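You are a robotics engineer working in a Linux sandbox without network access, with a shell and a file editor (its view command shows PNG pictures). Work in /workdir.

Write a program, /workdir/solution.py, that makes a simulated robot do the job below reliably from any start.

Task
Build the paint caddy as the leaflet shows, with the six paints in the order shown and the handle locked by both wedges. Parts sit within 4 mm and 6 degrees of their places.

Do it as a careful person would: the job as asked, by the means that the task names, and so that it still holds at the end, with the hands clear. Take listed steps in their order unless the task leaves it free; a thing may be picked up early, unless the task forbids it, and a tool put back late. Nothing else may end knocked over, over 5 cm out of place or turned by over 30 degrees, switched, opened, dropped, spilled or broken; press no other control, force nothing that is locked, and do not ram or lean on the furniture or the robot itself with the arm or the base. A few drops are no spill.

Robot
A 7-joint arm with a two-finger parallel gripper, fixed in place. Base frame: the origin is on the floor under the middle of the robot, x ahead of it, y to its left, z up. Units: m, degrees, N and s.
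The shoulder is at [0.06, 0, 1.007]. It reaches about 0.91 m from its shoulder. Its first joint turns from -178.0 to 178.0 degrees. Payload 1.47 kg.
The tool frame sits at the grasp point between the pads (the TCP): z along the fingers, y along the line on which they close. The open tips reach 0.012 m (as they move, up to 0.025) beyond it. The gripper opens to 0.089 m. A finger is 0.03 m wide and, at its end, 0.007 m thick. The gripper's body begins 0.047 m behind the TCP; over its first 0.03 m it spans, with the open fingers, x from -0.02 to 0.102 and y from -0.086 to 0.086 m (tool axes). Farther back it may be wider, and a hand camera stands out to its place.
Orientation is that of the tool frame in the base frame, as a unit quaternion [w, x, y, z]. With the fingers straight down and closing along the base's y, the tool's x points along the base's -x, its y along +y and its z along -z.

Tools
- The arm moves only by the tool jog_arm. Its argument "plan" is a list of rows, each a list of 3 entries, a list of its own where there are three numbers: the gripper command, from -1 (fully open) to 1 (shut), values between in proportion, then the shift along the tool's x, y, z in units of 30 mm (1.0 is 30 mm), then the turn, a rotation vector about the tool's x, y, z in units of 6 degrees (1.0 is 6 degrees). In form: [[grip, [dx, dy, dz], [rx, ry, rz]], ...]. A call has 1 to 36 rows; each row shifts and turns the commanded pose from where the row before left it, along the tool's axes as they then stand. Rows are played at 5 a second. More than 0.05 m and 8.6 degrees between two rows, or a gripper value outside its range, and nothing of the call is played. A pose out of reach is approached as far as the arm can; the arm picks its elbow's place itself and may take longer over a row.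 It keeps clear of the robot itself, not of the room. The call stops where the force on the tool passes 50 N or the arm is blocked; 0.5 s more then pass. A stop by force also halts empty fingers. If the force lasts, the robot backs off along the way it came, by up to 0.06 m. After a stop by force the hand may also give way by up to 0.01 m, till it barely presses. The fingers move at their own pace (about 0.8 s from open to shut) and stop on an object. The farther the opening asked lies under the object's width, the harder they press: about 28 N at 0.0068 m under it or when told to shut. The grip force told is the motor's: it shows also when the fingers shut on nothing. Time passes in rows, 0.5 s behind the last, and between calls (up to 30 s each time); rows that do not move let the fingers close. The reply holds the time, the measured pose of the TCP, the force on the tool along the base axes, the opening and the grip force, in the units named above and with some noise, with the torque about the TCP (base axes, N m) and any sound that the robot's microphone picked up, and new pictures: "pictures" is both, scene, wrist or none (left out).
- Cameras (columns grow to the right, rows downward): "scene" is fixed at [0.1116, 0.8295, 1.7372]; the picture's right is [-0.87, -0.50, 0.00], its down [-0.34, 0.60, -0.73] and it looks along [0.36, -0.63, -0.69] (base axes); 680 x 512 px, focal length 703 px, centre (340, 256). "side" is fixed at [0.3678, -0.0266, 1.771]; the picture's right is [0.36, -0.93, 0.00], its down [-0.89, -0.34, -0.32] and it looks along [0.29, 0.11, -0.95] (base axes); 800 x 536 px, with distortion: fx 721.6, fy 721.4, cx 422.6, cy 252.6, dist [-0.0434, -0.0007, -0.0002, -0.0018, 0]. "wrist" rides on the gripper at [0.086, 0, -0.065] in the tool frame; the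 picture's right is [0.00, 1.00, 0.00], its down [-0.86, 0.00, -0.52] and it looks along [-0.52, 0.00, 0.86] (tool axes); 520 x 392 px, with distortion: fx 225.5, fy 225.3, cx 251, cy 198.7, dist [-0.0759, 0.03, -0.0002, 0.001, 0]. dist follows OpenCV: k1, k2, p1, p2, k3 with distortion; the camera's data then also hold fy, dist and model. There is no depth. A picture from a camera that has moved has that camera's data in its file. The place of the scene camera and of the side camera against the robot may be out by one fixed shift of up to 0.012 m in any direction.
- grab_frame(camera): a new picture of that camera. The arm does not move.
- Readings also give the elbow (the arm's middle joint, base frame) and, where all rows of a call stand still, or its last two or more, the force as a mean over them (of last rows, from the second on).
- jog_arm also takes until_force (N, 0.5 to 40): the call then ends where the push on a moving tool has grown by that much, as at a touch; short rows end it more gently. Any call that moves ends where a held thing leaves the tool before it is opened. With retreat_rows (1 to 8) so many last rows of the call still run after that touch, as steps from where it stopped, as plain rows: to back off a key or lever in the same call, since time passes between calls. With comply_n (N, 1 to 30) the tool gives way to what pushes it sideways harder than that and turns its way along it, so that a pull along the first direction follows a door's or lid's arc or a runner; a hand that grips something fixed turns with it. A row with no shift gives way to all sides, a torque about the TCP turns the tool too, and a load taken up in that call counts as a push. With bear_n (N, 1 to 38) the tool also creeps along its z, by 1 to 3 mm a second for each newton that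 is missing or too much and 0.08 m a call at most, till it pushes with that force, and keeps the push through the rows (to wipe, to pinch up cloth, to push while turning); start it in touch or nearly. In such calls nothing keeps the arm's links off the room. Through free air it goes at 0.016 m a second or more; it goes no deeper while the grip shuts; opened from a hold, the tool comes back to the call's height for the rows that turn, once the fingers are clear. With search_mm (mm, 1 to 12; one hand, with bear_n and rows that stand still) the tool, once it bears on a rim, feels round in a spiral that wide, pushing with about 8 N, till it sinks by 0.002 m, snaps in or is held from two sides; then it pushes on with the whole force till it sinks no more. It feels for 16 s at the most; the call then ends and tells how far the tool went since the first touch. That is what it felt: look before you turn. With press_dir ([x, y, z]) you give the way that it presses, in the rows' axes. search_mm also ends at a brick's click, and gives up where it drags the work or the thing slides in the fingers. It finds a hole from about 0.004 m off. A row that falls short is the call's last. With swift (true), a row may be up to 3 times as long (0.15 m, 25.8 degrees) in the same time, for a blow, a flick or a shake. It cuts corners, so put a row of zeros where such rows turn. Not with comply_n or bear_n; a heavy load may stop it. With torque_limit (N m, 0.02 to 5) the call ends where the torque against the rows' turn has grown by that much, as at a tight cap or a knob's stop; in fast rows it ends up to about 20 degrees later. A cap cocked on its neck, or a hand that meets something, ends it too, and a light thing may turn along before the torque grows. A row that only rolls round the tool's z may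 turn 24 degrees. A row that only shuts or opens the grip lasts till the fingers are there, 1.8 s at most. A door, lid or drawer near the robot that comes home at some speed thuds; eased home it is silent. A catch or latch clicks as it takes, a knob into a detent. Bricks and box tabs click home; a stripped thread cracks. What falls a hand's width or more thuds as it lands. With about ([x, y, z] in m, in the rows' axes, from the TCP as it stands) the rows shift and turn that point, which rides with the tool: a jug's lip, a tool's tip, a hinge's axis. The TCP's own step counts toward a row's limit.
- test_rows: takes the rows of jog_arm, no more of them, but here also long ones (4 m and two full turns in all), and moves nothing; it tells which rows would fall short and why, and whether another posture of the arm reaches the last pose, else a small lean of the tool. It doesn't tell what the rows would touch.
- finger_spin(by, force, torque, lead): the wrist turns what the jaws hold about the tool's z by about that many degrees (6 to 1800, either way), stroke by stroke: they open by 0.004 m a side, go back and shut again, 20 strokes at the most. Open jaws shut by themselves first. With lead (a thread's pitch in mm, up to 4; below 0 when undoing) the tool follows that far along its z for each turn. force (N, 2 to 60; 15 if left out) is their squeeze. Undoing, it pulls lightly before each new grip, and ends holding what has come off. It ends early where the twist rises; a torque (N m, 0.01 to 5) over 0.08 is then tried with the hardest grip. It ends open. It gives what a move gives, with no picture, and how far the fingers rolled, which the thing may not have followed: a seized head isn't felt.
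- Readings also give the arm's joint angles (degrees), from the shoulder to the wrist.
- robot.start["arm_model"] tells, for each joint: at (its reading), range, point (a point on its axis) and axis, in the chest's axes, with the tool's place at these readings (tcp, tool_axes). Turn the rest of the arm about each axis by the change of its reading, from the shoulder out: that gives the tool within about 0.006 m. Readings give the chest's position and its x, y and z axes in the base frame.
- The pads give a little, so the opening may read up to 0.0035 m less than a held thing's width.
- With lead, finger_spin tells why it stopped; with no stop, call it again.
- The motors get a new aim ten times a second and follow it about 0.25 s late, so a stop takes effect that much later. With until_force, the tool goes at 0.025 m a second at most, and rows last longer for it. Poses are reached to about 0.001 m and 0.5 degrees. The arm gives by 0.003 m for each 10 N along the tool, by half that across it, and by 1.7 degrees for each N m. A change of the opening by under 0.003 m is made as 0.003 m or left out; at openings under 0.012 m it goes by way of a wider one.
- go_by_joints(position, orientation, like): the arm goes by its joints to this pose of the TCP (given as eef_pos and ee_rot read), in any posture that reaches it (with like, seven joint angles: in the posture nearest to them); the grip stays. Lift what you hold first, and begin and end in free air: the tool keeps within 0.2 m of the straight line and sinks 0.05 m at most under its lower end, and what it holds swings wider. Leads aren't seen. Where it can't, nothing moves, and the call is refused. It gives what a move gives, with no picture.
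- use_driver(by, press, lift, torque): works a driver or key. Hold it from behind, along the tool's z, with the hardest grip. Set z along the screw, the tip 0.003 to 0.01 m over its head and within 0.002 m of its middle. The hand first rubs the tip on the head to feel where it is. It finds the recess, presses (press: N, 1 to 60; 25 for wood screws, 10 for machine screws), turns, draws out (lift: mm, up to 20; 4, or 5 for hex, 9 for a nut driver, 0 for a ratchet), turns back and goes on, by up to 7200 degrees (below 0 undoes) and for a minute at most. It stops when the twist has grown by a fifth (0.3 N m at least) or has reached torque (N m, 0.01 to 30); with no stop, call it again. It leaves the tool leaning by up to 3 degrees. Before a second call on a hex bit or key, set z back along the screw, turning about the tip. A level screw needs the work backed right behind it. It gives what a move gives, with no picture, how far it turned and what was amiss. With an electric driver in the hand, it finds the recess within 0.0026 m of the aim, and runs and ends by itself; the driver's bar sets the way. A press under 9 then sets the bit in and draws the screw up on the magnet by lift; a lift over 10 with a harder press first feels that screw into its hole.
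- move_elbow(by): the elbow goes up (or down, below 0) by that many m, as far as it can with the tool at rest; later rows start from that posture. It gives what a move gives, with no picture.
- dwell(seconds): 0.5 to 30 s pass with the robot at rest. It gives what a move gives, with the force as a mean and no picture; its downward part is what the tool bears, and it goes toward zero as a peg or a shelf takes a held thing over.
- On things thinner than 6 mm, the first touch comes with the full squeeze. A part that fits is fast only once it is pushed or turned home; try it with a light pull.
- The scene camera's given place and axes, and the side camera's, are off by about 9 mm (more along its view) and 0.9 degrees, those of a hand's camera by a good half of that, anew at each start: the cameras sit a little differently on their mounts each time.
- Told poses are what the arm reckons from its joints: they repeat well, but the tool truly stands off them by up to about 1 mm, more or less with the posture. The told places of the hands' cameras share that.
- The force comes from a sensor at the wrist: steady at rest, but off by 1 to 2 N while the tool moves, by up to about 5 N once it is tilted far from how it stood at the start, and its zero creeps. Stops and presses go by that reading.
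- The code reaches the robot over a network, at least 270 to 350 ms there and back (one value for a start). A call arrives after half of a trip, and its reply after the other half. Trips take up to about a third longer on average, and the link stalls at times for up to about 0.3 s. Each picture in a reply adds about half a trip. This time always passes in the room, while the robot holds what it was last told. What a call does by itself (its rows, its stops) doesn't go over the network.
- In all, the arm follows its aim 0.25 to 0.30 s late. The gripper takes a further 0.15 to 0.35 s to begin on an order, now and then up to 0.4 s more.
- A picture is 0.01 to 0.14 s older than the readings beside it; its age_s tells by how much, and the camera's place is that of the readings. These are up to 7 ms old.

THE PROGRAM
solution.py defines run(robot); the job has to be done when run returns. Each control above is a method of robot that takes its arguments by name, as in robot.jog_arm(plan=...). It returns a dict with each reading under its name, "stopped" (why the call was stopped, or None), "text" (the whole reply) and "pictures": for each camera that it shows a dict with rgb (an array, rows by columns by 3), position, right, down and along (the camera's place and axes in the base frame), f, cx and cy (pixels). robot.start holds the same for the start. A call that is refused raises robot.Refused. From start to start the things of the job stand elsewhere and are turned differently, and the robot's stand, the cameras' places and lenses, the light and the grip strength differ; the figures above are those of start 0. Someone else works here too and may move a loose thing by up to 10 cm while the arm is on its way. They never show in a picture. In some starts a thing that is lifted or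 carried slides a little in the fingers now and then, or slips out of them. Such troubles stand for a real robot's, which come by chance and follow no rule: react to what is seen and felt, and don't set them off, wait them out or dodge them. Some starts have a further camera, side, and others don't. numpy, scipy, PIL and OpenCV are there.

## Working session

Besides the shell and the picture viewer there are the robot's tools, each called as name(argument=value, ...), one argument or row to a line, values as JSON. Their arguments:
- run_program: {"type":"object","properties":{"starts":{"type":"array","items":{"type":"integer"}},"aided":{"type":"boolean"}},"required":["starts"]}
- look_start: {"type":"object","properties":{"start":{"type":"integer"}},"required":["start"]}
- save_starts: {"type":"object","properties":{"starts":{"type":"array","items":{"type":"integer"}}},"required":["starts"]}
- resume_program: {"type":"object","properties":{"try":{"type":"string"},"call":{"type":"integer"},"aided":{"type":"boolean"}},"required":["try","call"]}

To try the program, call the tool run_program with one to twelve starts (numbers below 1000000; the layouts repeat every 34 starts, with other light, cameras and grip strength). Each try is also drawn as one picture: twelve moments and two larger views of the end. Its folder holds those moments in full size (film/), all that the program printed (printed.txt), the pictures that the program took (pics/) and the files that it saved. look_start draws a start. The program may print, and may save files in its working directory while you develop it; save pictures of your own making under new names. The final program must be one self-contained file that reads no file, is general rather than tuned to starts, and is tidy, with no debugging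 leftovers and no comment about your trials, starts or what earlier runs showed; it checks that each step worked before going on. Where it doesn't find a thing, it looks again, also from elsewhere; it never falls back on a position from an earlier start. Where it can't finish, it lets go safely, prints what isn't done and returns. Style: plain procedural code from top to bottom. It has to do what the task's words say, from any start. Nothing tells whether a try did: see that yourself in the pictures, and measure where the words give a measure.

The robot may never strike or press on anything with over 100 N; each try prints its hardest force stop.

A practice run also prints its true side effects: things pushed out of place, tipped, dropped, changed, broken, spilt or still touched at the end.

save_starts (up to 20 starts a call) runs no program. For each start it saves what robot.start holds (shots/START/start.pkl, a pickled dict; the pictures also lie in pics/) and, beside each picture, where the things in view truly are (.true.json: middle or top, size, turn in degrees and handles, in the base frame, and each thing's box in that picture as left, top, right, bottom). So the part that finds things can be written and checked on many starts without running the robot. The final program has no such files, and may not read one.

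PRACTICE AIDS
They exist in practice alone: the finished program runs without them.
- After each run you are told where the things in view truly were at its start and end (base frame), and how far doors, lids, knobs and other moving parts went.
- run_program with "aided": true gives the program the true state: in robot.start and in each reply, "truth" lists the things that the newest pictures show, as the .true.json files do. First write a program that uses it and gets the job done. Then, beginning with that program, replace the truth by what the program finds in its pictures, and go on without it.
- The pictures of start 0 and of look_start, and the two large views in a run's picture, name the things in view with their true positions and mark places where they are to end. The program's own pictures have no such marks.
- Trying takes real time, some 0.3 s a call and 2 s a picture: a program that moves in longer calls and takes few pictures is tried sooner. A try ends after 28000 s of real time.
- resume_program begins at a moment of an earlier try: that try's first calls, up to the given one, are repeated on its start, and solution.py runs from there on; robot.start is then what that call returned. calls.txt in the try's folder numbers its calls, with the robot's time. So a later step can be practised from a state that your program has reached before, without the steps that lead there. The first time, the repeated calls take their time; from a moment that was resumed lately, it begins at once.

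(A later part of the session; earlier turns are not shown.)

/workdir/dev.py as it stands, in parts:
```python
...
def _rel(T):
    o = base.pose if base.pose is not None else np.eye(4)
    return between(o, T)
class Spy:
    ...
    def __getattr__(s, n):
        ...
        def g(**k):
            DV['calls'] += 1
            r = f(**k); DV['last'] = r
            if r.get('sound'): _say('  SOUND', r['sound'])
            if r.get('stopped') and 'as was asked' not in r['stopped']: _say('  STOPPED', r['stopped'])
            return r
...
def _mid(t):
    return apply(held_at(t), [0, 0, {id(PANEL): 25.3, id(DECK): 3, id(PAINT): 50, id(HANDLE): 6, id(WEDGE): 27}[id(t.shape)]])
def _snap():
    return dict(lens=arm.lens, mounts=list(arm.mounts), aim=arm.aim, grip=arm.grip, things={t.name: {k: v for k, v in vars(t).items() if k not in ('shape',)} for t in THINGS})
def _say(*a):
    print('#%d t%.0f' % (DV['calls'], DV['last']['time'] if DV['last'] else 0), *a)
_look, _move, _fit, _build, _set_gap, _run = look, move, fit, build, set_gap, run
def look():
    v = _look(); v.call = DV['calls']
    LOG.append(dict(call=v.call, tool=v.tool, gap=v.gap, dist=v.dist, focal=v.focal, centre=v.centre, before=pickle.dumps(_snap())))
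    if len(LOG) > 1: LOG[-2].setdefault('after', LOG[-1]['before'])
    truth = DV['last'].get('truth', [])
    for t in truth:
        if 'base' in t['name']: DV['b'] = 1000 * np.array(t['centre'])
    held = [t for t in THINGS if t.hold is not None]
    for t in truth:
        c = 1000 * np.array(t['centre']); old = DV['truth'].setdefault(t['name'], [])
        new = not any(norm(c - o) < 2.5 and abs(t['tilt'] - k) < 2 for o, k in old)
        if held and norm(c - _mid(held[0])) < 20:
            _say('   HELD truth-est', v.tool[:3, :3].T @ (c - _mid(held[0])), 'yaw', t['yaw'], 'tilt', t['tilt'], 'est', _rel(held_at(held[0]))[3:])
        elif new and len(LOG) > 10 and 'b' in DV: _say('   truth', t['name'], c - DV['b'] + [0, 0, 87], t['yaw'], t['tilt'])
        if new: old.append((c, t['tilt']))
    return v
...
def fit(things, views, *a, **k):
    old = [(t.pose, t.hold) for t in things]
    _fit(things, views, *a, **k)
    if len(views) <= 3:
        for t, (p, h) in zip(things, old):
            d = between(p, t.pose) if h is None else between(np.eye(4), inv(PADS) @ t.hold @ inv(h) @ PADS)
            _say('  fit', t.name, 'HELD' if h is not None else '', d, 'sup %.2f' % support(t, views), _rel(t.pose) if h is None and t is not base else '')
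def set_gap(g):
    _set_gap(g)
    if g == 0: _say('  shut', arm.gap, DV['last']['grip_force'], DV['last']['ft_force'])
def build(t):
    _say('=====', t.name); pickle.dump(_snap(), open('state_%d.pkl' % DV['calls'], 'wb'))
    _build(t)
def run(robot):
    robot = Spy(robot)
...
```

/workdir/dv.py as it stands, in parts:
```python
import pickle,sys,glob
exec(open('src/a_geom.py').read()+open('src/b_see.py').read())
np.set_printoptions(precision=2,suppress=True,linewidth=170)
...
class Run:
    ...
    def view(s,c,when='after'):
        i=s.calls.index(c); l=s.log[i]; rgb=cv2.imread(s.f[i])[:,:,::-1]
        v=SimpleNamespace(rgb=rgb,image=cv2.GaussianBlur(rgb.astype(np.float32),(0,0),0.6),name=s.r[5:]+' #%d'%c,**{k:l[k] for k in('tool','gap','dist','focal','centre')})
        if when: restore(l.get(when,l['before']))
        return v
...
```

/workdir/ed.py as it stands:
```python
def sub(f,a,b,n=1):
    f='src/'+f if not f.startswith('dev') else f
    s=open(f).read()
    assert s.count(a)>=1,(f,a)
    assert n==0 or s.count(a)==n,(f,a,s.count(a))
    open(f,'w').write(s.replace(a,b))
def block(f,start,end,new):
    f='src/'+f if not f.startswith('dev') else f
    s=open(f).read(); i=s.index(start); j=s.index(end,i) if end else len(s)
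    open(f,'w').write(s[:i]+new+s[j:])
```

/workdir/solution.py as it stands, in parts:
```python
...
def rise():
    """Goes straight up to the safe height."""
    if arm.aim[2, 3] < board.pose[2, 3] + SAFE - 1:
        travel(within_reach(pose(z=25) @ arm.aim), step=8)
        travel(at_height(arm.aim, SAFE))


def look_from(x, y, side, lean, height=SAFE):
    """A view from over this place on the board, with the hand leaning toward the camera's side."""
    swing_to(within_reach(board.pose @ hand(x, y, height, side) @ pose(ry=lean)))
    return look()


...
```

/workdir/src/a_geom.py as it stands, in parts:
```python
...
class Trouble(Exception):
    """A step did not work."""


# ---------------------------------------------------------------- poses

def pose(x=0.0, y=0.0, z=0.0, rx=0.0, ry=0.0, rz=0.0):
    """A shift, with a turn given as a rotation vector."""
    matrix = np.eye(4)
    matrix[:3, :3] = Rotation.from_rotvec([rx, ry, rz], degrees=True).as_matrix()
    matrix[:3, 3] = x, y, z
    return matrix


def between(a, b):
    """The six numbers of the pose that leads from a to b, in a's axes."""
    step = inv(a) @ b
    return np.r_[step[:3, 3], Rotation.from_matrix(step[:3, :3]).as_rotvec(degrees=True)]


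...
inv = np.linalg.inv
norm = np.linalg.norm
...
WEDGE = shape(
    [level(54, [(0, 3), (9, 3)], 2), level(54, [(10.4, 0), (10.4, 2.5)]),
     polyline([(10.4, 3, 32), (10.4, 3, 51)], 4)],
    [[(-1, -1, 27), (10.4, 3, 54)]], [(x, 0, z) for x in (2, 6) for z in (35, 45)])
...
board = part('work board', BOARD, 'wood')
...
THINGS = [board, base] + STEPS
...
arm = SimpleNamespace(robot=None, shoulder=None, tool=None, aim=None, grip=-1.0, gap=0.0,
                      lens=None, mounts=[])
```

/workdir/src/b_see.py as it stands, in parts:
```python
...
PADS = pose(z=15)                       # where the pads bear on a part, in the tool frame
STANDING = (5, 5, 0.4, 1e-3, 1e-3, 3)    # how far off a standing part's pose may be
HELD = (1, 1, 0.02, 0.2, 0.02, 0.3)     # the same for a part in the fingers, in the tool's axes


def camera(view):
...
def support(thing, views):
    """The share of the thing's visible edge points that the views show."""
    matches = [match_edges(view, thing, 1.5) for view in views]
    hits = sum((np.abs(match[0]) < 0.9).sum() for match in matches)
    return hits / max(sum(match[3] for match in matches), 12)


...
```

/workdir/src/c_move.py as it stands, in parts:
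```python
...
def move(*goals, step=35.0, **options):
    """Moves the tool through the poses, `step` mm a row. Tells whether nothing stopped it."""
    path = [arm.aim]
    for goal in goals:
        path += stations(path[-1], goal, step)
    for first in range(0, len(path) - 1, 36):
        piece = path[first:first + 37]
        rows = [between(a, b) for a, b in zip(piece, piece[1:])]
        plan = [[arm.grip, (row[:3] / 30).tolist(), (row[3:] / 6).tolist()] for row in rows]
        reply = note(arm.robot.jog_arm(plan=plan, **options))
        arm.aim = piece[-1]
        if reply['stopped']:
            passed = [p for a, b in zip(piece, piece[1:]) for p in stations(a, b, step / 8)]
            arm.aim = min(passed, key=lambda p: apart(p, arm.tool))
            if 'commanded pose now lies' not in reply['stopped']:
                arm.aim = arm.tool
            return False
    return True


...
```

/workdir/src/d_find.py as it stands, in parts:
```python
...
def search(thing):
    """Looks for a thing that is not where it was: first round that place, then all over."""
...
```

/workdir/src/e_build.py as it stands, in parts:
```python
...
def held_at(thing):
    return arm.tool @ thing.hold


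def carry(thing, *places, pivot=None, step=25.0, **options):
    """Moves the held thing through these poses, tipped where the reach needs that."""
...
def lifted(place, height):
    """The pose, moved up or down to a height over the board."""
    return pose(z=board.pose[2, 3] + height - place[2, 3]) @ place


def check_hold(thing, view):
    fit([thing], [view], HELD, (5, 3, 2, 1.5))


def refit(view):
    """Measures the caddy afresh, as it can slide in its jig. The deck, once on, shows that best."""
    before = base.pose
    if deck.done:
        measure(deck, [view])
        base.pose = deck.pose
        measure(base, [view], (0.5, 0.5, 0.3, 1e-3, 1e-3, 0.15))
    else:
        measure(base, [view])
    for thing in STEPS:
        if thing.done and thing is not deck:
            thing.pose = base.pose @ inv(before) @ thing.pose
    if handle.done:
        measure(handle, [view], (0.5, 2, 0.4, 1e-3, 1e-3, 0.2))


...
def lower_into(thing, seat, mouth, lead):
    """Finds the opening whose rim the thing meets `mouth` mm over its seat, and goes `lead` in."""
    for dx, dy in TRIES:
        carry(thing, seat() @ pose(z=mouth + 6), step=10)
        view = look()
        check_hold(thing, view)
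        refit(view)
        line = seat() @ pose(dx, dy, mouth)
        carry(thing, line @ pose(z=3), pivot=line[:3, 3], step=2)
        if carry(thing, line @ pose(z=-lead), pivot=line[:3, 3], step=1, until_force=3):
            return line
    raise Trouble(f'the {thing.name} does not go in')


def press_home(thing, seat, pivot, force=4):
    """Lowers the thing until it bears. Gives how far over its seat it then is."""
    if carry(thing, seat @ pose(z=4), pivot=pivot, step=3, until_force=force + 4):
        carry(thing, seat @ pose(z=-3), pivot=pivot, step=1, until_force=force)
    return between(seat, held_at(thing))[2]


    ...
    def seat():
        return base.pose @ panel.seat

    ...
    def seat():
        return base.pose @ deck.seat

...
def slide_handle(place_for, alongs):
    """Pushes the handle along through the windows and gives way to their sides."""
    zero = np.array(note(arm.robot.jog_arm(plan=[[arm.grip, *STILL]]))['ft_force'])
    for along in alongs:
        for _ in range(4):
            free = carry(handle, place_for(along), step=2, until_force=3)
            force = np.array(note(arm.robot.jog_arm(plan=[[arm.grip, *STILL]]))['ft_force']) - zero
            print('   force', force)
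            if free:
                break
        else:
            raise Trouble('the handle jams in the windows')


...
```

View /workdir/pics/a.png

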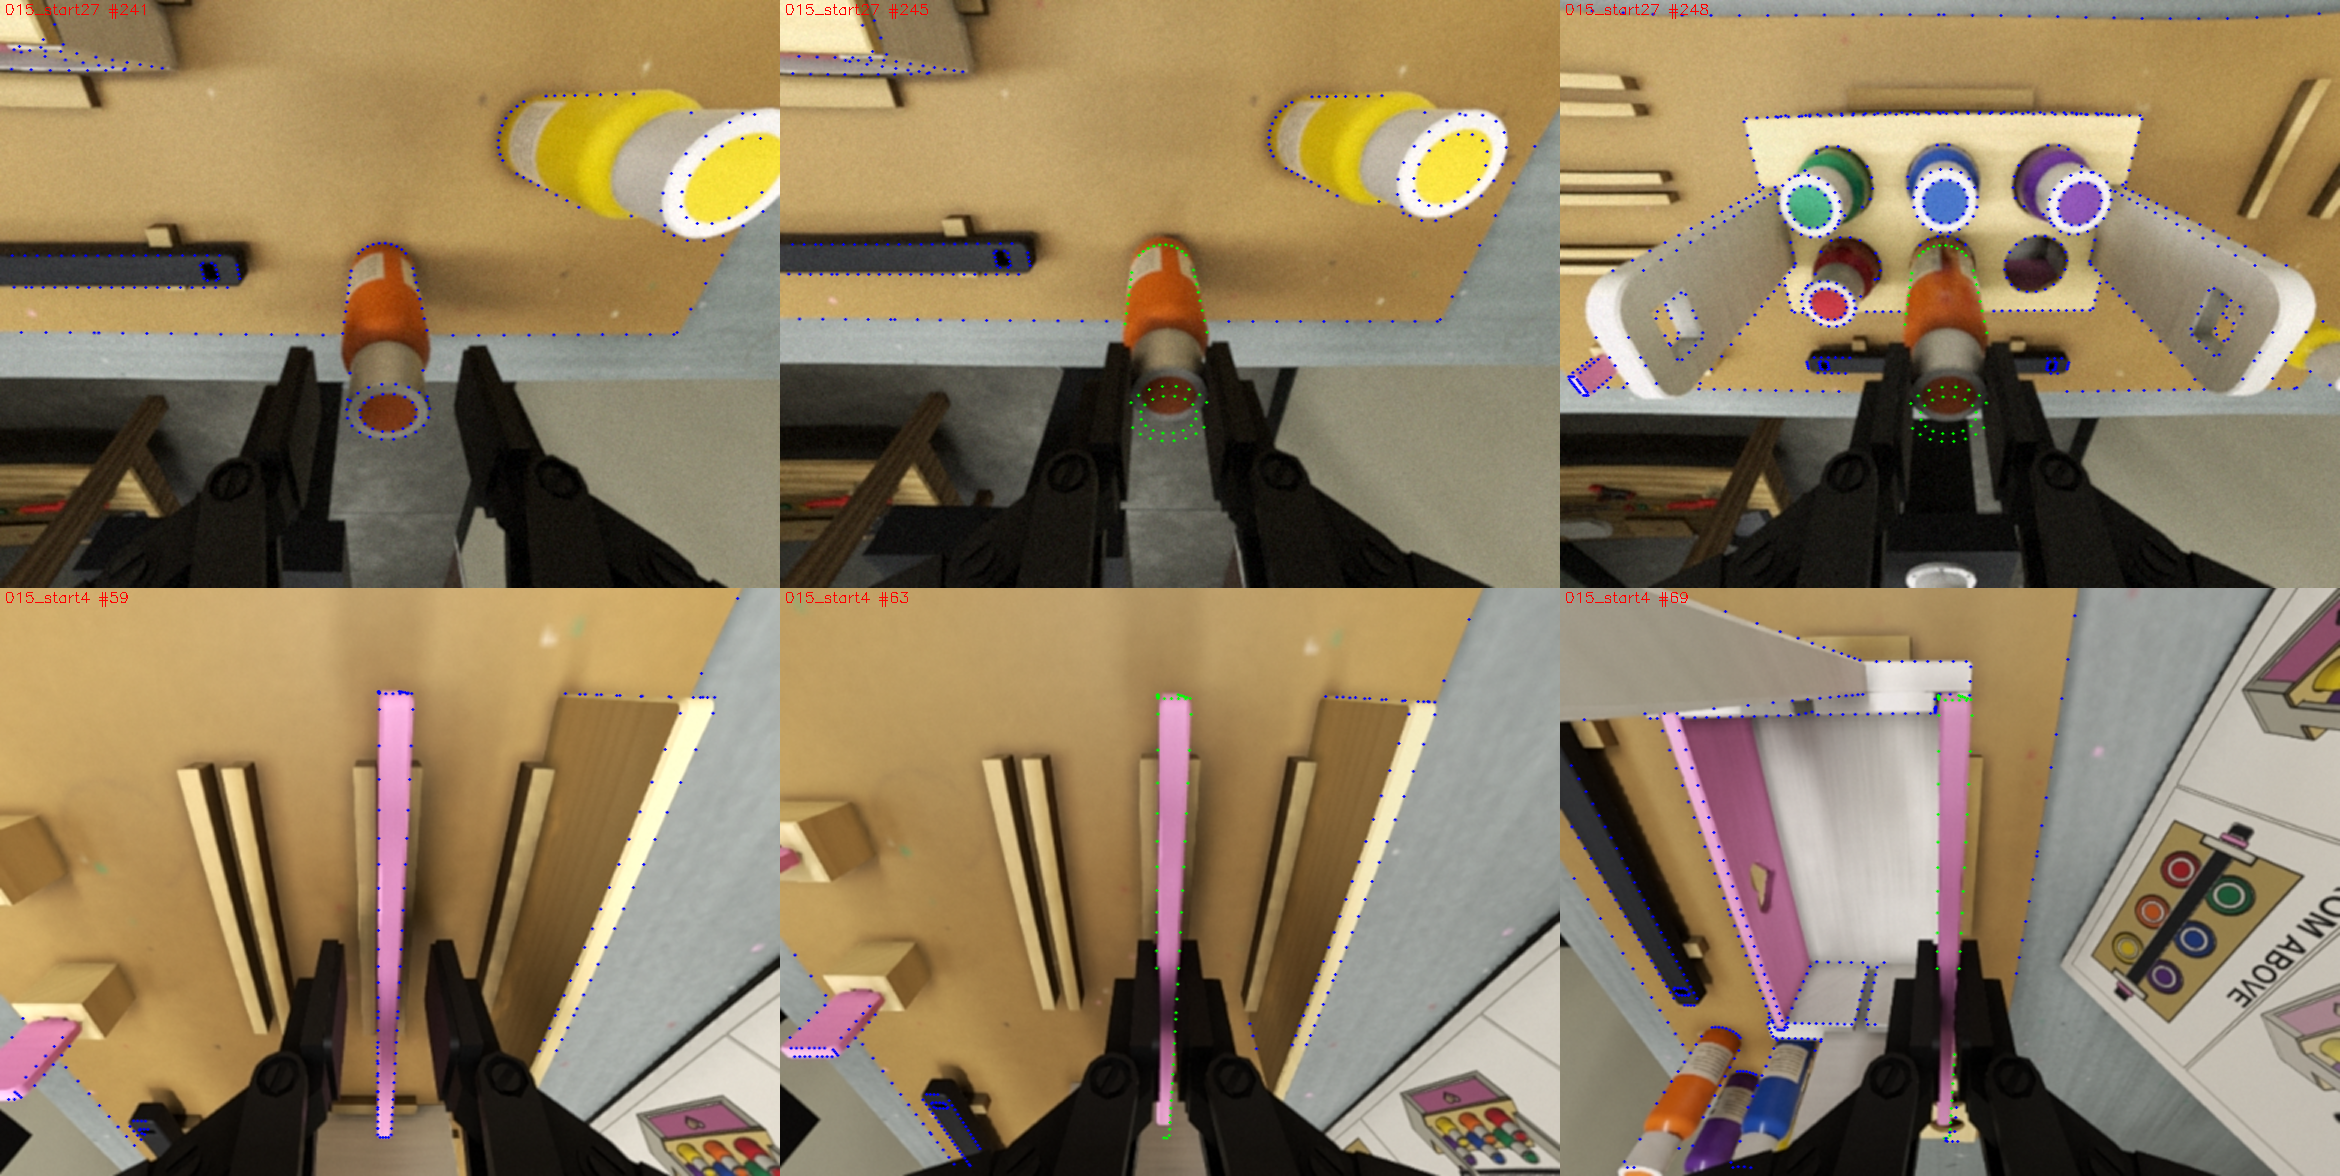

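```bash
cd /workdir && cat > t_hold.py <<'EOF'
import sys,re
from dv import *
FREE=(1.5,1,3,0.2,1.5,0.3)
def slid(thing,view,start):
    best=None
    down=view.tool[:3,:3].T@[0,0,-1.]
    for dz in range(0,13,3):
        thing.hold=pose(*(down*dz))@start
        fit([thing],[view],FREE,(3,2,1.5,1.5))
        s=support(thing,[view])
        if best is None or s>best[0]+0.05: best=(s,thing.hold)
    thing.hold=best[1]
    return between(np.eye(4),inv(PADS)@thing.hold@inv(start)@PADS),best[0]
rows={}
for r in sys.argv[1:]:
    R=Run(r); txt=open(R.r+'/printed.txt').read()
    for c in R.calls:
        v=R.view(c,'before')
        held=[t for t in THINGS if t.hold is not None]
        if not held: continue
        t=held[0]; start=t.hold; s0=support(t,[v])
        d,s=slid(t,v,start)
        m=re.search(r'#%d t\d+ +HELD truth-est (\[.*?\])'%c,txt)
        rows.setdefault(t.name.split()[-1],[]).append('%s #%d %s s %.2f>%.2f  %s'%(r[4:],c,np.round(d[[0,1,2,4]],1),s0,s,m.group(1) if m else ''))
for k,v in rows.items(): print('==',k); print('\n'.join(v[::max(1,len(v)//22)]))
EOF
python t_hold.py 015_start2 015_start27 015_start0 015_start17 015_start4 015_start31
```

```text
== side
start2 #32 [-0.5 -0.4 -0.8  0. ] s 0.40>0.96  [-0.17  0.13 -0.21]
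start2 #38 [ 0.2  0.1 -0.7 -0.1] s 0.71>0.89  [ 0.02  1.14 -0.51]
start2 #67 [-0.  -0.4 -0.7  0.2] s 0.60>0.91  [-0.76  0.71 -0.53]
start2 #75 [-0.1  0.1 -0.6 -0.4] s 0.80>0.91  [-0.76  1.07  0.15]
start27 #34 [ 0.1 -0.4 -2.2  1.2] s 0.77>0.93  [ 0.   -0.33 -0.4 ]
start27 #59 [ 0.3  0.4 -0.4  0.8] s 0.51>0.77  [ 0.79 -0.4   0.2 ]
start27 #71 [ 0.2 -0.5 -3.4  1.6] s 0.63>0.98  [-0.48 -0.45 -1.22]
start0 #34 [-0.1 -0.  -0.1 -0.3] s 0.80>0.91  [-0.04  1.03  0.05]
start0 #59 [-1.   0.1 -1.2 -0.2] s 0.44>0.93  [-1.28  1.05 -0.11]
start0 #65 [ 0.2  0.1 -0.9 -0.2] s 0.85>0.98  [-0.04  0.44  0.09]
start17 #34 [-0.1 -0.1  0.6  0.3] s 0.73>0.79  [-0.02 -0.85 -1.01]
start17 #42 [ 0.2 -0.  -2.6  0.9] s 0.79>0.79  [-1.31 -0.45 -0.11]
start17 #50 [ 0.2  0.2 -2.8  0.9] s 0.72>0.91  [-1.55 -0.19 -0.41]
start17 #75 [ 0.1  0.1 -0.   0.2] s 0.95>0.95  [-0.19 -0.64  0.29]
start17 #87 [ 0.1  0.  -0.2 -0.1] s 0.93>0.92  [-1.3  -0.4   0.32]
start4 #34 [ 0.1 -0.1  0.7  0.5] s 0.80>0.91  [0.12 0.24 1.44]
start4 #42 [-0.   0.   0.5  0.6] s 0.80>0.91  [-0.94  0.08  0.94]
start4 #65 [-0.3  0.3  3.1  0.4] s 0.54>0.77  [-0.38  0.5   4.78]
start31 #32 [-0.4 -0.2 -1.9 -0.5] s 0.78>0.92  [-0.48  0.84 -0.02]
start31 #38 [ 0.1  0.  -0.1 -0.5] s 0.95>0.92  [-0.63  0.26 -0.02]
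start31 #46 [-0.1  0.1 -0.3 -0.5] s 0.97>0.92  [-0.09  0.63 -0.52]
start31 #71 [-0.5  0.1 -0.8 -0.6] s 0.74>0.92  [-0.96  0.01 -0.  ]
start31 #77 [-0.1  0.1 -0.3 -0.2] s 0.95>0.97  [-0.86 -0.14 -0.5 ]
== divider
start2 #96 [-0.4 -0.3 -0.1 -0.2] s 0.48>0.93  [-0.23  0.58 -0.53]
start2 #104 [-0.5 -0.2  2.  -2.5] s 0.27>0.87  [-0.61  0.08 -0.5 ]
start2 #108 [ 0.1 -0.  -0.7  0.4] s 0.97>0.97  [ 0.95  1.39 -1.1 ]
start27 #92 [-0.1  0.1 -1.5 -0. ] s 0.40>0.82  [ 0.68 -0.24 -0.76]
start27 #100 [ 0.2  0.1 -2.2  1.5] s 0.58>0.97  [-0.34  0.32 -0.32]
start27 #104 [-0.4  0.   0.5 -0.5] s 0.83>0.83  [ 0.62 -0.87 -0.96]
start0 #86 [-0.1  0.3 -0.8 -0. ] s 0.88>0.96  [-0.75  0.35 -1.32]
start0 #94 [-0.1  0.2 -1.5 -0. ] s 0.41>0.94  [-2.47  0.66  0.04]
start0 #98 [-0.  -0.  -1.7  0.1] s 0.89>1.00  [-2.65 -0.1  -0.53]
start17 #108 [ 0.1  0.1  1.3 -0. ] s 1.00>1.00  [ 0.15 -0.81 -0.32]
start17 #116 [ 0.1  0.  -0.4  0.3] s 0.95>0.95  [ 0.03 -0.32 -0.51]
start17 #120 [ 0.2 -0.  -0.2  0.5] s 0.89>0.92  [ 0.88 -1.06  0.19]
start31 #98 [-0.1  0.1  0.7 -0.5] s 0.86>0.90  [-0.6   0.13  0.29]
== deck
start2 #129 [-0.1 -0.6  2.  -0.2] s 0.31>0.97  [0.08 0.06 1.12]
start2 #132 [ 0.  -0.3  1.9 -0.1] s 0.51>0.91  [0.75 0.45 1.62]
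start27 #125 [-0.6  0.3  2.7 -0.3] s 0.17>0.91  [-1.35  0.31  1.37]
start27 #128 [-0.  -0.1  2.7 -0.2] s 0.39>0.90  [-0.69 -0.12  2.37]
start0 #119 [ 0.3  0.3 -0.1 -0. ] s 0.69>0.90  [-0.64  0.94  0.46]
start0 #122 [-0.2 -0.1  0.   0.1] s 0.87>0.90  [0.5  0.66 0.13]
start17 #141 [ 0.9  0.3 -0.  -0.4] s 0.49>0.93  [ 0.5  -0.9   0.03]
start17 #144 [-0.2 -0.2  0.  -0.2] s 0.78>0.87  [-0.86 -0.96 -0.48]
== paint
start2 #153 [-0.4 -0.2 -0.7  0. ] s 0.59>0.70  [-0.54 -0.7   0.09]
start2 #177 [-0.  -0.2 -0.7  0.2] s 0.67>0.83  [0.21 0.15 0.22]
start2 #201 [ 0.4 -0.4 -1.3 -0.2] s 0.66>0.80  [-0.8   0.64  0.36]
start2 #225 [-0.1 -0.2 -0.5  0.4] s 0.66>0.76  [ 0.54 -0.61 -0.23]
start2 #249 [ 0.1 -0.3 -1.  -0.1] s 0.64>0.83  [ 0.5  -0.07 -0.71]
start2 #273 [ 0.5 -0.3 -1.  -0.2] s 0.76>0.97  [ 0.1   1.12 -0.77]
start27 #149 [-0.6  0.3  0.7  0.4] s 0.67>0.91  [ 0.31 -0.23 -0.5 ]
start27 #173 [-0.1  0.2 -0.2  0.2] s 0.74>0.76  [ 0.   -0.61 -0.99]
start27 #197 [-0.2  0.3 -0.2 -0.2] s 0.68>0.74  [-0.72 -0.71 -0.5 ]
start27 #221 [-0.7  0.3  0.2  0.3] s 0.65>0.89  [-0.22  0.35 -0.76]
start27 #245 [0.2 0.2 6.8 0.3] s 0.29>0.81  [ 0.84 -0.33  5.87]
start0 #143 [ 0.3  0.1 -0.5  0.4] s 0.76>0.83  [ 1.23 -1.06  0.08]
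start0 #167 [-0.1  0.2 -0.3  0.4] s 0.81>0.86  [0.87 0.85 0.01]
start0 #191 [ 0.   0.3 -0.1 -0. ] s 0.69>0.81  [-1.09  0.76  0.52]
start0 #215 [-0.3  0.1 -0.5  0.2] s 0.60>0.75  [ 1.67 -1.15  0.05]
start0 #239 [-0.1  0.3  0.8  0.4] s 0.53>0.91  [0.6  1.02 1.99]
start0 #263 [ 0.9  0.1 -1.6  0.1] s 0.76>0.83  [-0.47  0.02  0.27]
start17 #165 [-0.3  0.1 -0.1  0.3] s 0.86>0.84  [-0.01  0.4  -0.44]
start17 #189 [-0.2  0.3 -0.1  0.5] s 0.86>0.80  [-0.5  -0.73 -0.35]
start17 #213 [ 0.3  0.1 -1.1 -0.2] s 0.74>0.73  [ 0.5  -1.42 -0.36]
start17 #237 [-0.6  0.2 -0.3  0.3] s 0.64>0.79  [-0.82  1.19  0.37]
start17 #261 [ 0.1 -0.  -0.4 -0. ] s 0.86>0.84  [-0.68 -0.7   0.36]
start17 #285 [ 1.1  0.1 -1.4 -0.5] s 0.86>0.83  [ 0.44 -0.63 -0.18]
== handle
start2 #297 [-0.5 -0.2  1.  -0.7] s 0.70>0.86  [ 1.19  1.16 -0.55]
start2 #299 [-0.   0.  -0.2  0.2] s 0.85>0.83  [ 1.19  0.92 -0.53]
start2 #302 [-0.6  0.2  2.1 -1.2] s 0.85>0.88  [-0.35  0.5  -0.24]
start2 #316 [ 0.1  0.  -0.5  0.2] s 0.78>0.80  [-0.48  0.18 -0.67]
start2 #332 [-0.  -0.4 -0.2  0.2] s 0.57>0.91  [ 0.73  0.27 -0.08]
start2 #338 [-0.   0.1 -0.2  0.2] s 0.76>0.81  [-0.06  0.56  0.15]
start0 #287 [ 0.1  0.2 -1.2 -0.1] s 0.74>0.82  [ 0.48 -1.17 -0.25]
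start0 #289 [ 0.2 -0.  -0.8 -0.4] s 0.73>0.87  [ 0.28 -1.47 -0.03]
start0 #292 [-0.  -0.  -0.9 -0.4] s 0.75>0.86  [ 0.71 -1.36 -0.62]
start0 #306 [-0.  -0.1 -0.6  0.2] s 0.80>0.84  [ 0.39 -1.3   0.24]
start0 #322 [ 0.1  0.3 -0.5  0.3] s 0.76>0.84  [ 0.61 -0.4  -0.17]
start0 #328 [0.  0.3 1.1 1. ] s 0.68>0.92  [ 1.03 -1.09  0.32]
start17 #309 [ 0.7  0.1 -0.6  0.6] s 0.79>0.85  [ 0.66  0.93 -0.43]
start17 #311 [ 0.2  0.  -0.5 -0. ] s 0.75>0.80  [-0.13  0.64 -0.26]
start17 #314 [-0.1 -0.  -0.7 -0.2] s 0.79>0.79  [-0.1   0.77 -0.58]
start17 #328 [-0.   0.  -0.4 -0.1] s 0.79>0.79  [-0.09 -0.12 -0.56]
start17 #344 [ 0.1  0.1 -0.5  0.1] s 0.87>0.90  [-0.07  1.14 -0.57]
start17 #350 [ 0.  -0.3  0.6  0.8] s 0.75>0.86  [ 0.32 -0.02 -0.68]
== wedge
start2 #357 [-0.9 -0.2 10.9 -0. ] s 0.50>0.64  [ 0.18 -0.45 -0.83]
start2 #360 [-0.4  0.2  6.2 -0.1] s 0.17>0.50  [ 0.48  0.75 -0.73]
start2 #380 [-0.1 -0.3  7.6 -0.1] s 0.42>0.50  [-0.15 -0.45 -0.67]
start2 #383 [-0.8 -0.4  8.5  0.1] s 0.58>0.69  [ 0.33 -0.03 -0.74]
start0 #347 [ 0.5 -0.2  9.4 -0.5] s 0.42>0.86  [ 0.62  0.4  -0.06]
start0 #350 [-0.2 -0.   8.4  0. ] s 0.33>0.58  [ 0.3   0.84 -0.06]
start0 #370 [0.2 0.4 8.1 0.3] s 0.08>0.71  [-0.72  0.47 -0.27]
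start0 #373 [ 0.3  0.1 10.1 -0. ] s 0.25>0.64  [ 0.36  1.03 -0.27]
start17 #369 [ 0.5 -0.2 11.  -0.1] s 0.33>0.86  [-0.46  0.22 -0.74]
start17 #372 [ 0.1  0.1 10.  -0.1] s 0.33>0.71  [-0.74 -0.12  0.06]
start17 #392 [-0.1  0.3  9.4 -0. ] s 0.33>0.79  [-0.92  0.72 -0.83]
start17 #395 [0.  0.1 9.  0. ] s 0.42>0.64  [-0.88  0.27  0.07]
```

```bash
cd /workdir && cat > /tmp/e3.py <<'EOF'
from ed import *
sub('a_geom.py','''    """A step did not work."""
''','''    """A step did not work."""


class Dropped(Trouble):
    """The part that was held has left the fingers."""
''')
sub('a_geom.py',"lens=None, mounts=[])","lens=None, mounts=[], held=None)")
sub('c_move.py','''        arm.aim = piece[-1]
        if reply['stopped']:
''','''        arm.aim = piece[-1]
        if 'left the tool' in (reply['stopped'] or ''):
            arm.aim = arm.tool
            raise Dropped('it slipped out of the fingers')
        if reply['stopped']:
''')
sub('b_see.py','''HELD = (1, 1, 0.02, 0.2, 0.02, 0.3)     # the same for a part in the fingers, in the tool's axes
''','''HELD = (1, 1, 0.02, 0.2, 0.02, 0.3)     # the same for a part in the fingers, in the tool's axes
SLID = (1.5, 1, 3, 0.2, 0.1, 0.3)       # and for one that has slid in them
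''')
block('e_build.py','def check_hold','def refit','''def check_hold(thing, view):
    """Measures how the thing sits in the fingers, and whether it has slid down between them."""
    start, best, score = thing.hold, None, -1
    for slide in (0, 3, 6, 9, 12) if thing.shape is not WEDGE else ():
        thing.hold = pose(*-slide * view.tool[2, :3]) @ start
        fit([thing], [view], SLID)
        if support(thing, [view]) > score + 0.05:
            best, score = thing.hold, support(thing, [view])
    if best is not None and abs((best @ inv(start))[2, 3]) > 1.5:
        thing.hold = best
        print('   SLID', between(np.eye(4), best @ inv(start)), score)
        return
    thing.hold = start
    fit([thing], [view], HELD, (5, 3, 2, 1.5))


''')
sub('e_build.py','''    return between(seat, held_at(thing))[2]
''','''    return between(seat, held_at(thing))[2]
''')
sub('e_build.py','''    view = look()
    refit(view)
    fit([thing], [view], (3, 3, 3, 1, 1, 2))
''','''    view = look()
    refit(view)
    thing.pose = lifted(thing.pose, thing.seat[2, 3])
    fit([thing], [view], (3, 3, 3, 1, 1, 2))
''')
sub('e_build.py','''        carry(thing, seat() @ pose(z=mouth + 6), step=10)
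''','''        carry(thing, seat() @ pose(z=mouth + 6), step=10, until_force=8)
''')
sub('e_build.py',"            print('   force', force)\n","")
sub('dev.py','''    _build(t)
''','''    try: _build(t)
    except Trouble as e:
        _say('FAILED', t.name, type(e).__name__, e, 'at', _rel(arm.tool @ pose(rx=180)), DV['last']['text'][-400:] if isinstance(e, Dropped) else '')
        if not isinstance(e, Dropped): raise
        t.hold = None; t.pose = None
        pickle.dump(_snap(), open('state_%d.pkl' % DV['calls'], 'wb'))
        set_gap(60); rise(); x, y = between(board.pose, arm.tool)[:2]
        DV['truth'] = {}; look_from(min(x, 0), y, 0, 20)
        if t is deck or t is handle: raise
''')
sub('dev.py',"    if len(views) <= 3:","    if len(views) <= 3 and (not a or a[0] is not SLID):")
sub('dev.py',"if r.get('sound'): _say('  SOUND', r['sound'])","if 'sound' in r['text'].lower() or 'thud' in r['text']: _say('  SOUND', r['text'][-200:])")
sub('dev.py',"if held and norm(c - _mid(held[0])) < 20:","if held and norm(c - _mid(held[0])) < 20 and held[0].name.split()[-1] in t['name']:")
EOF
PYTHONPATH=. python /tmp/e3.py && python mk.py && python -c "import ast;ast.parse(open('solution.py').read())"
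cat > st.py <<'EOF'
import sys,re,glob
for r in sorted(glob.glob('runs/'+sys.argv[1]+'*')):
    print('==',r); cur='';prev=0;stops=0;out=[]
    for l in open(r+'/printed.txt'):
        l=re.sub(r' +',' ',l.strip())
        if '=====' in l:
            if stops>2: out.append(f'{cur} stops {stops}')
            cur=l.split('===== ')[1];prev=0;stops=0
        elif 'HELD truth' in l:
            d=[float(x) for x in l[l.index('[')+1:l.index(']')].split()]
            if max(map(abs,d))>2.4: out.append(f'{cur} {l[:70]}')
        elif 'move STOP' in l: stops+=1
        elif any(k in l for k in('SLID','FAILED','SOUND','STOPPED','Stopped','Error','left:','NOTE')): out.append(cur+': '+l[:200])
    print('\n'.join('   '+o for o in out))
EOF
```

```text
(no output)
```

run_program(
  starts=[1,5,6,7,8,9,11,12,13,15,16,18],
  aided=true,
)

```text
start 1: the program ran to its end; ended at 795 s after 385 calls; force stops 0; side effects: none; picture: runs/016_start1/film.png
truly, at the start (base frame, m): caddy side middle [0.647, 0.315, 0.774], turned -90.0 degrees; caddy side middle [0.702, 0.315, 0.774], turned -90.0 degrees; caddy divider middle [0.757, 0.315, 0.774], turned -90.0 degrees; bottle deck middle [0.725, -0.195, 0.762], turned -90.0 degrees; sealed red paint middle [0.612, -0.265, 0.799], turned -82.0 degrees; sealed orange paint middle [0.542, -0.125, 0.799], turned -104.0 degrees; sealed yellow paint middle [0.612, -0.195, 0.799], turned -70.0 degrees; sealed green paint middle [0.542, -0.265, 0.799], turned -95.0 degrees; sealed blue paint middle [0.612, -0.125, 0.799], turned -78.0 degrees; sealed purple paint middle [0.542, -0.195, 0.799], turned -108.0 degrees; caddy handle middle [0.552, 0.06, 0.765], turned -90.0 degrees; handle wedge middle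 [0.557, 0.275, 0.778], turned -90.0 degrees; handle wedge middle [0.557, 0.35, 0.778], turned -90.0 degrees
truly, at the end (base frame, m): caddy side middle [0.646, 0.059, 0.783], turned -90.0 degrees; caddy side middle [0.74, 0.06, 0.783], turned -90.0 degrees; caddy divider middle [0.693, 0.06, 0.783], turned -90.0 degrees; bottle deck middle [0.694, 0.06, 0.812], turned -90.0 degrees; sealed red paint middle [0.671, 0.113, 0.808], turned -82.0 degrees; sealed orange paint middle [0.671, 0.06, 0.808], turned -104.0 degrees; sealed yellow paint middle [0.67, 0.006, 0.808], turned -70.0 degrees; sealed green paint middle [0.717, 0.114, 0.808], turned -95.0 degrees; sealed blue paint middle [0.718, 0.06, 0.808], turned -78.0 degrees; sealed purple paint middle [0.717, 0.007, 0.808], turned -108.0 degrees; caddy handle middle [0.693, 0.058, 0.905], turned -90.0 degrees; handle wedge middle [0.693, -0.041, 0.914], turned -90.0 degrees; handle wedge middle [0.694, 0.158, 0.914], turned -90.0 degrees; caddy base middle [0.693, 0.06, 0.836], turned -90.0 degrees; paint caddy work board middle [0.647, 0.06, 0.757], turned -90.0 degrees; paint caddy leaflet middle [0.932, 0.027, 0.873], turned -89.0 degrees
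6  0.   -0.    0.02] sup 0.59 [ -0.01  -1.84 149.71  -0.     0.     0.19]
#362 t747   fit left wedge  [-0.26  0.19  0.39  0.15  0.09  0.82] sup 0.80 [  0.56  97.85 138.26   0.15   0.09   0.92]
#362 t747 ===== right wedge
#366 t755   fit right wedge  [ 0.51  0.52  0.02 -0.    0.   -0.46] sup 0.70 [-136.14  214.93    1.9    -0.      0.      1.54]
#368 t760   move ok   [-136.26  214.55   69.44    0.23   -0.23    1.59] err [-0.13  0.38 -0.04  0.22  0.23 -0.05] F [-0.2, 0.2, -0.1] [-0.03, -0.01, 0.0]  
#369 t761   fit right wedge  [ 0.59 -0.09  0.    0.   -0.   -1.15] sup 0.85 [-136.24  214.15    1.88   -0.      0.      0.39]
#371 t764   shut 5.8999999999999995 27.7 [-0.2, 0.0, -0.1]
#374 t770    HELD truth-est [-1.68 -0.53 -0.14] yaw -89.0 tilt 0 est [0.   0.05 1.6 ]
#374 t770   fit right wedge HELD [-0.38  0.   -0.   -0.   -0.    0.  ] sup 0.33 
#376 t776   move ok   [  0.51 -99.44 182.31  -0.    -0.12   0.33] err [ 0.05 -1.71 -2.31 -0.    0.12 -0.33] F [-0.4, 0.3, -0.1] [-0.04, -0.05, 0.01]  
#377 t777    HELD truth-est [-1.08 -0.28 -0.24] yaw -90.0 tilt 0 est [ 0.02 -0.04  0.26]
#377 t777   fit right wedge HELD [-0.14 -0.   -0.    0.   -0.    0.  ] sup 0.42 
#377 t777   fit deck  [ 0.04 -0.33  0.19  0.   -0.    0.16] sup 0.94 [ 0.59 -0.05 60.07 -0.    0.    0.27]
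#377 t777   fit base  [-0.57  0.01  0.13 -0.   -0.   -0.  ] sup 0.71 
#377 t777   fit handle  [-0.19  0.38 -0.06 -0.   -0.   -0.07] sup 0.62 [ -0.2   -1.47 149.81   0.     0.     0.13]
#379 t784   move ok   [   0.48 -100.6   154.6    -0.     -0.12    0.06] err [ 0.33 -0.17  0.4  -0.    0.12 -0.06] F [-0.3, 0.2, 0.1] [-0.01, -0.04, 0.0]  
#380 t786   move ok   [   0.28 -100.8   141.8    -0.     -0.12    0.06] err [ 0.12  0.03  0.2  -0.    0.12 -0.06] F [-0.4, 0.1, 0.0] [-0.01, -0.03, -0.01]  
#381 t788   move ok   [   0.75 -101.    138.2    -0.     -0.35    0.06] err [ 0.33  0.23 -3.2  -0.    0.35 -0.06] F [-0.3, 0.6, 3.7] [-0.01, -0.02, 0.0]  
#385 t794    truth handle wedge [   0. -101.  165.] -90.0 0
#385 t794   fit deck  [-0.01 -0.2   0.17  0.   -0.   -0.03] sup 0.91 [ 0.56 -0.2  60.04  0.    0.   -0.02]
#385 t794   fit base  [-0.42  0.16 -0.   -0.   -0.    0.04] sup 0.70 
#385 t794   fit handle  [-0.49 -0.02  0.06 -0.   -0.   -0.09] sup 0.76 [ -0.7   -1.48 150.07   0.     0.     0.04]
#385 t794   fit right wedge  [-0.21  0.06  0.22 -0.48 -0.01 -0.61] sup 0.97 [   0.37 -100.9   138.22   -0.49   -0.35   -0.57]
#385 t794 end []
 
 
 
 
 
 
 
 
 
 
 
 
 
 
 
 
 
 
 
 
 
 
 
 
 
 
 
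 
 
 

left: []

start 5: the program ran to its end; ended at 755 s after 381 calls; force stops 0; side effects: none; picture: runs/016_start5/film.png
truly, at the start (base frame, m): caddy side middle [0.597, 0.365, 0.774], turned -90.0 degrees; caddy side middle [0.652, 0.365, 0.774], turned -90.0 degrees; caddy divider middle [0.707, 0.365, 0.774], turned -90.0 degrees; bottle deck middle [0.675, -0.145, 0.762], turned -90.0 degrees; sealed red paint middle [0.562, -0.215, 0.799], turned -82.0 degrees; sealed orange paint middle [0.492, -0.075, 0.799], turned -104.0 degrees; sealed yellow paint middle [0.562, -0.145, 0.799], turned -70.0 degrees; sealed green paint middle [0.492, -0.215, 0.799], turned -95.0 degrees; sealed blue paint middle [0.562, -0.075, 0.799], turned -78.0 degrees; sealed purple paint middle [0.492, -0.145, 0.799], turned -108.0 degrees; caddy handle middle [0.502, 0.11, 0.765], turned -90.0 degrees; handle wedge middle [0.507, 0.325, 0.778], turned -90.0 degrees; handle wedge middle [0.507, 0.4, 0.778], turned -90.0 degrees; paint caddy work board middle [0.597, 0.11, 0.757], turned -90.0 degrees; caddy base middle [0.642, 0.11, 0.836], turned -90.0 degrees
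truly, at the end (base frame, m): caddy side middle [0.596, 0.11, 0.783], turned -90.0 degrees; caddy side middle [0.69, 0.109, 0.783], turned -90.0 degrees; caddy divider middle [0.643, 0.11, 0.783], turned -90.0 degrees; bottle deck middle [0.644, 0.11, 0.812], turned -90.0 degrees; sealed red paint middle [0.621, 0.163, 0.808], turned -81.0 degrees; sealed orange paint middle [0.621, 0.11, 0.808], turned -104.0 degrees; sealed yellow paint middle [0.621, 0.056, 0.808], turned -70.0 degrees; sealed green paint middle [0.668, 0.163, 0.808], turned -95.0 degrees; sealed blue paint middle [0.667, 0.11, 0.808], turned -79.0 degrees; sealed purple paint middle [0.667, 0.056, 0.808], turned -108.0 degrees; caddy handle middle [0.643, 0.111, 0.905], turned -90.0 degrees; handle wedge middle [0.643, 0.012, 0.914], turned -90.0 degrees; handle wedge middle [0.643, 0.21, 0.914], turned -90.0 degrees; caddy base middle [0.643, 0.11, 0.836], turned -90.0 degrees; paint caddy work board middle [0.597, 0.11, 0.757], turned -90.0 degrees; paint caddy leaflet middle [0.923, 0.008, 0.873], turned -78.0 degrees
 fit handle  [ 0.19  0.13  0.01 -0.   -0.    0.05] sup 0.64 [ -0.25   1.07 149.97  -0.     0.    -0.01]
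#358 t710   fit left wedge  [-0.26 -0.15  0.9  -0.21  0.04  0.01] sup 0.95 [  0.58 100.64 138.87  -0.09  -0.19  -0.26]
#358 t710 ===== right wedge
#362 t716   fit right wedge  [ 1.07 -0.37 -0.   -0.    0.    0.19] sup 0.89 [-135.58  215.48    1.96   -0.      0.      2.13]
#364 t721   move ok   [-135.24  215.93   70.21    0.24    0.12    2.13] err [ 0.36 -0.44 -0.76  0.24 -0.11  0.01] F [0.1, -0.4, 0.1] [0.08, 0.01, 0.01]  
#365 t723   fit right wedge  [-0.23 -0.05  0.06 -0.    0.    0.16] sup 0.77 [-135.11  215.42    2.02   -0.      0.      2.29]
#367 t726   shut 6.1000000000000005 27.3 [0.0, 0.0, 0.2]
#370 t731    HELD truth-est [-0.42  0.6  -0.86] yaw -88.0 tilt 0 est [ 0.02 -0.17  2.18]
#370 t731   fit right wedge HELD [ 0.56 -0.02  0.    0.    0.   -0.  ] sup 0.58 
#372 t737   move ok   [ -1.24 -98.13 180.3    0.24  -0.34   0.18] err [-1.37  0.19 -0.29  0.24  0.34 -0.18] F [-0.6, -0.4, 0.1] [0.08, -0.1, 0.02]  
#373 t738    HELD truth-est [-0.41  0.46 -0.96] yaw -90.0 tilt 0 est [ 0.21 -0.25  0.2 ]
#373 t738   fit right wedge HELD [-0.2   0.08 -0.   -0.   -0.    0.  ] sup 0.75 
#373 t738   fit deck  [ 0.   -1.02 -0.05  0.   -0.    0.18] sup 0.95 [ 0.76 -0.48 59.91 -0.    0.    0.23]
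#373 t738   fit base  [-0.43  0.35 -0.04 -0.   -0.    0.06] sup 0.82 
#373 t738   fit handle  [-0.4   0.28  0.02 -0.   -0.   -0.07] sup 0.76 [ -0.65   1.34 150.07   0.     0.    -0.08]
#375 t745   move ok   [ -0.89 -97.89 155.18  -0.11   0.12  -0.11] err [ 0.05 -0.2  -0.18 -0.11 -0.12  0.11] F [-0.3, 0.1, 0.1] [0.02, -0.05, 0.02]  
#376 t747   move ok   [ -1.19 -98.12 142.18  -0.22   0.12  -0.11] err [-0.25 -0.1  -0.18 -0.22 -0.12  0.11] F [-0.2, -0.6, -0.2] [0.12, -0.03, 0.01]  
#377 t749   move ok   [ -0.65 -97.88 137.68  -0.11   0.    -0.11] err [ 0.14 -0.2  -2.68 -0.11 -0.    0.11] F [-1.0, -0.2, 3.2] [0.05, 0.04, 0.02]  
#381 t755    truth handle wedge [  0. -98. 165.] -90.0 0
#381 t755   fit deck  [ 0.25  0.11 -0.01  0.   -0.   -0.13] sup 0.94 [ 0.68 -0.24 60.03  0.    0.   -0.19]
#381 t755   fit base  [-0.59  0.41 -0.1  -0.   -0.    0.08] sup 0.76 
#381 t755   fit handle  [-0.05 -0.2  -0.09  0.   -0.    0.02] sup 0.81 [ -0.7    1.15 150.01   0.     0.    -0.06]
#381 t755   fit right wedge  [ 0.8   0.7   0.42 -0.07  0.02 -0.52] sup 0.78 [  0.25 -97.35 138.51  -0.18   0.02  -0.52]
#381 t755 end []
 
 
 
 
 
 
 
 
 
 
 
 
 
 
 
 
 
 
 
 
 
 
 
 
 
 
 
 
 
 

left: []

start 6: the program ran to its end; ended at 804 s after 406 calls; force stops 0; side effects: none; picture: runs/016_start6/film.png
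truly, at the start (base frame, m): caddy side middle [0.547, 0.365, 0.774], turned -90.0 degrees; caddy side middle [0.602, 0.365, 0.774], turned -90.0 degrees; caddy divider middle [0.657, 0.365, 0.774], turned -90.0 degrees; bottle deck middle [0.625, -0.145, 0.762], turned -90.0 degrees; sealed red paint middle [0.512, -0.215, 0.799], turned -82.0 degrees; sealed orange paint middle [0.442, -0.075, 0.799], turned -104.0 degrees; sealed yellow paint middle [0.512, -0.145, 0.799], turned -70.0 degrees; sealed green paint middle [0.442, -0.215, 0.799], turned -95.0 degrees; sealed blue paint middle [0.512, -0.075, 0.799], turned -78.0 degrees; sealed purple paint middle [0.442, -0.145, 0.799], turned -108.0 degrees; caddy handle middle [0.452, 0.11, 0.765], turned -90.0 degrees; handle wedge middle [0.457, 0.325, 0.778], turned -90.0 degrees; handle wedge middle [0.457, 0.4, 0.778], turned -90.0 degrees; caddy base middle [0.592, 0.11, 0.836], turned -90.0 degrees; paint caddy work board middle [0.547, 0.11, 0.757], turned -90.0 degrees
truly, at the end (base frame, m): caddy side middle [0.545, 0.109, 0.783], turned -89.0 degrees; caddy side middle [0.64, 0.11, 0.783], turned -89.0 degrees; caddy divider middle [0.592, 0.11, 0.783], turned -89.0 degrees; bottle deck middle [0.593, 0.109, 0.812], turned -89.0 degrees; sealed red paint middle [0.57, 0.162, 0.808], turned -82.0 degrees; sealed orange paint middle [0.57, 0.108, 0.808], turned -104.0 degrees; sealed yellow paint middle [0.57, 0.055, 0.808], turned -70.0 degrees; sealed green paint middle [0.617, 0.164, 0.808], turned -95.0 degrees; sealed blue paint middle [0.617, 0.11, 0.808], turned -78.0 degrees; sealed purple paint middle [0.618, 0.056, 0.808], turned -108.0 degrees; caddy handle middle [0.592, 0.109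, 0.905], turned -89.0 degrees; handle wedge middle [0.594, 0.01, 0.914], turned -89.0 degrees; handle wedge middle [0.591, 0.209, 0.914], turned -89.0 degrees; caddy base middle [0.592, 0.11, 0.836], turned -89.0 degrees; paint caddy work board middle [0.547, 0.11, 0.757], turned -90.0 degrees; paint caddy leaflet middle [0.911, 0.092, 0.873], turned -109.0 degrees
.17   69.45    0.01    0.     -1.29] err [-0.06 -0.16 -0.12  0.01 -0.    0.08] F [-0.5, 0.1, -0.3] [0.0, -0.08, 0.01]  
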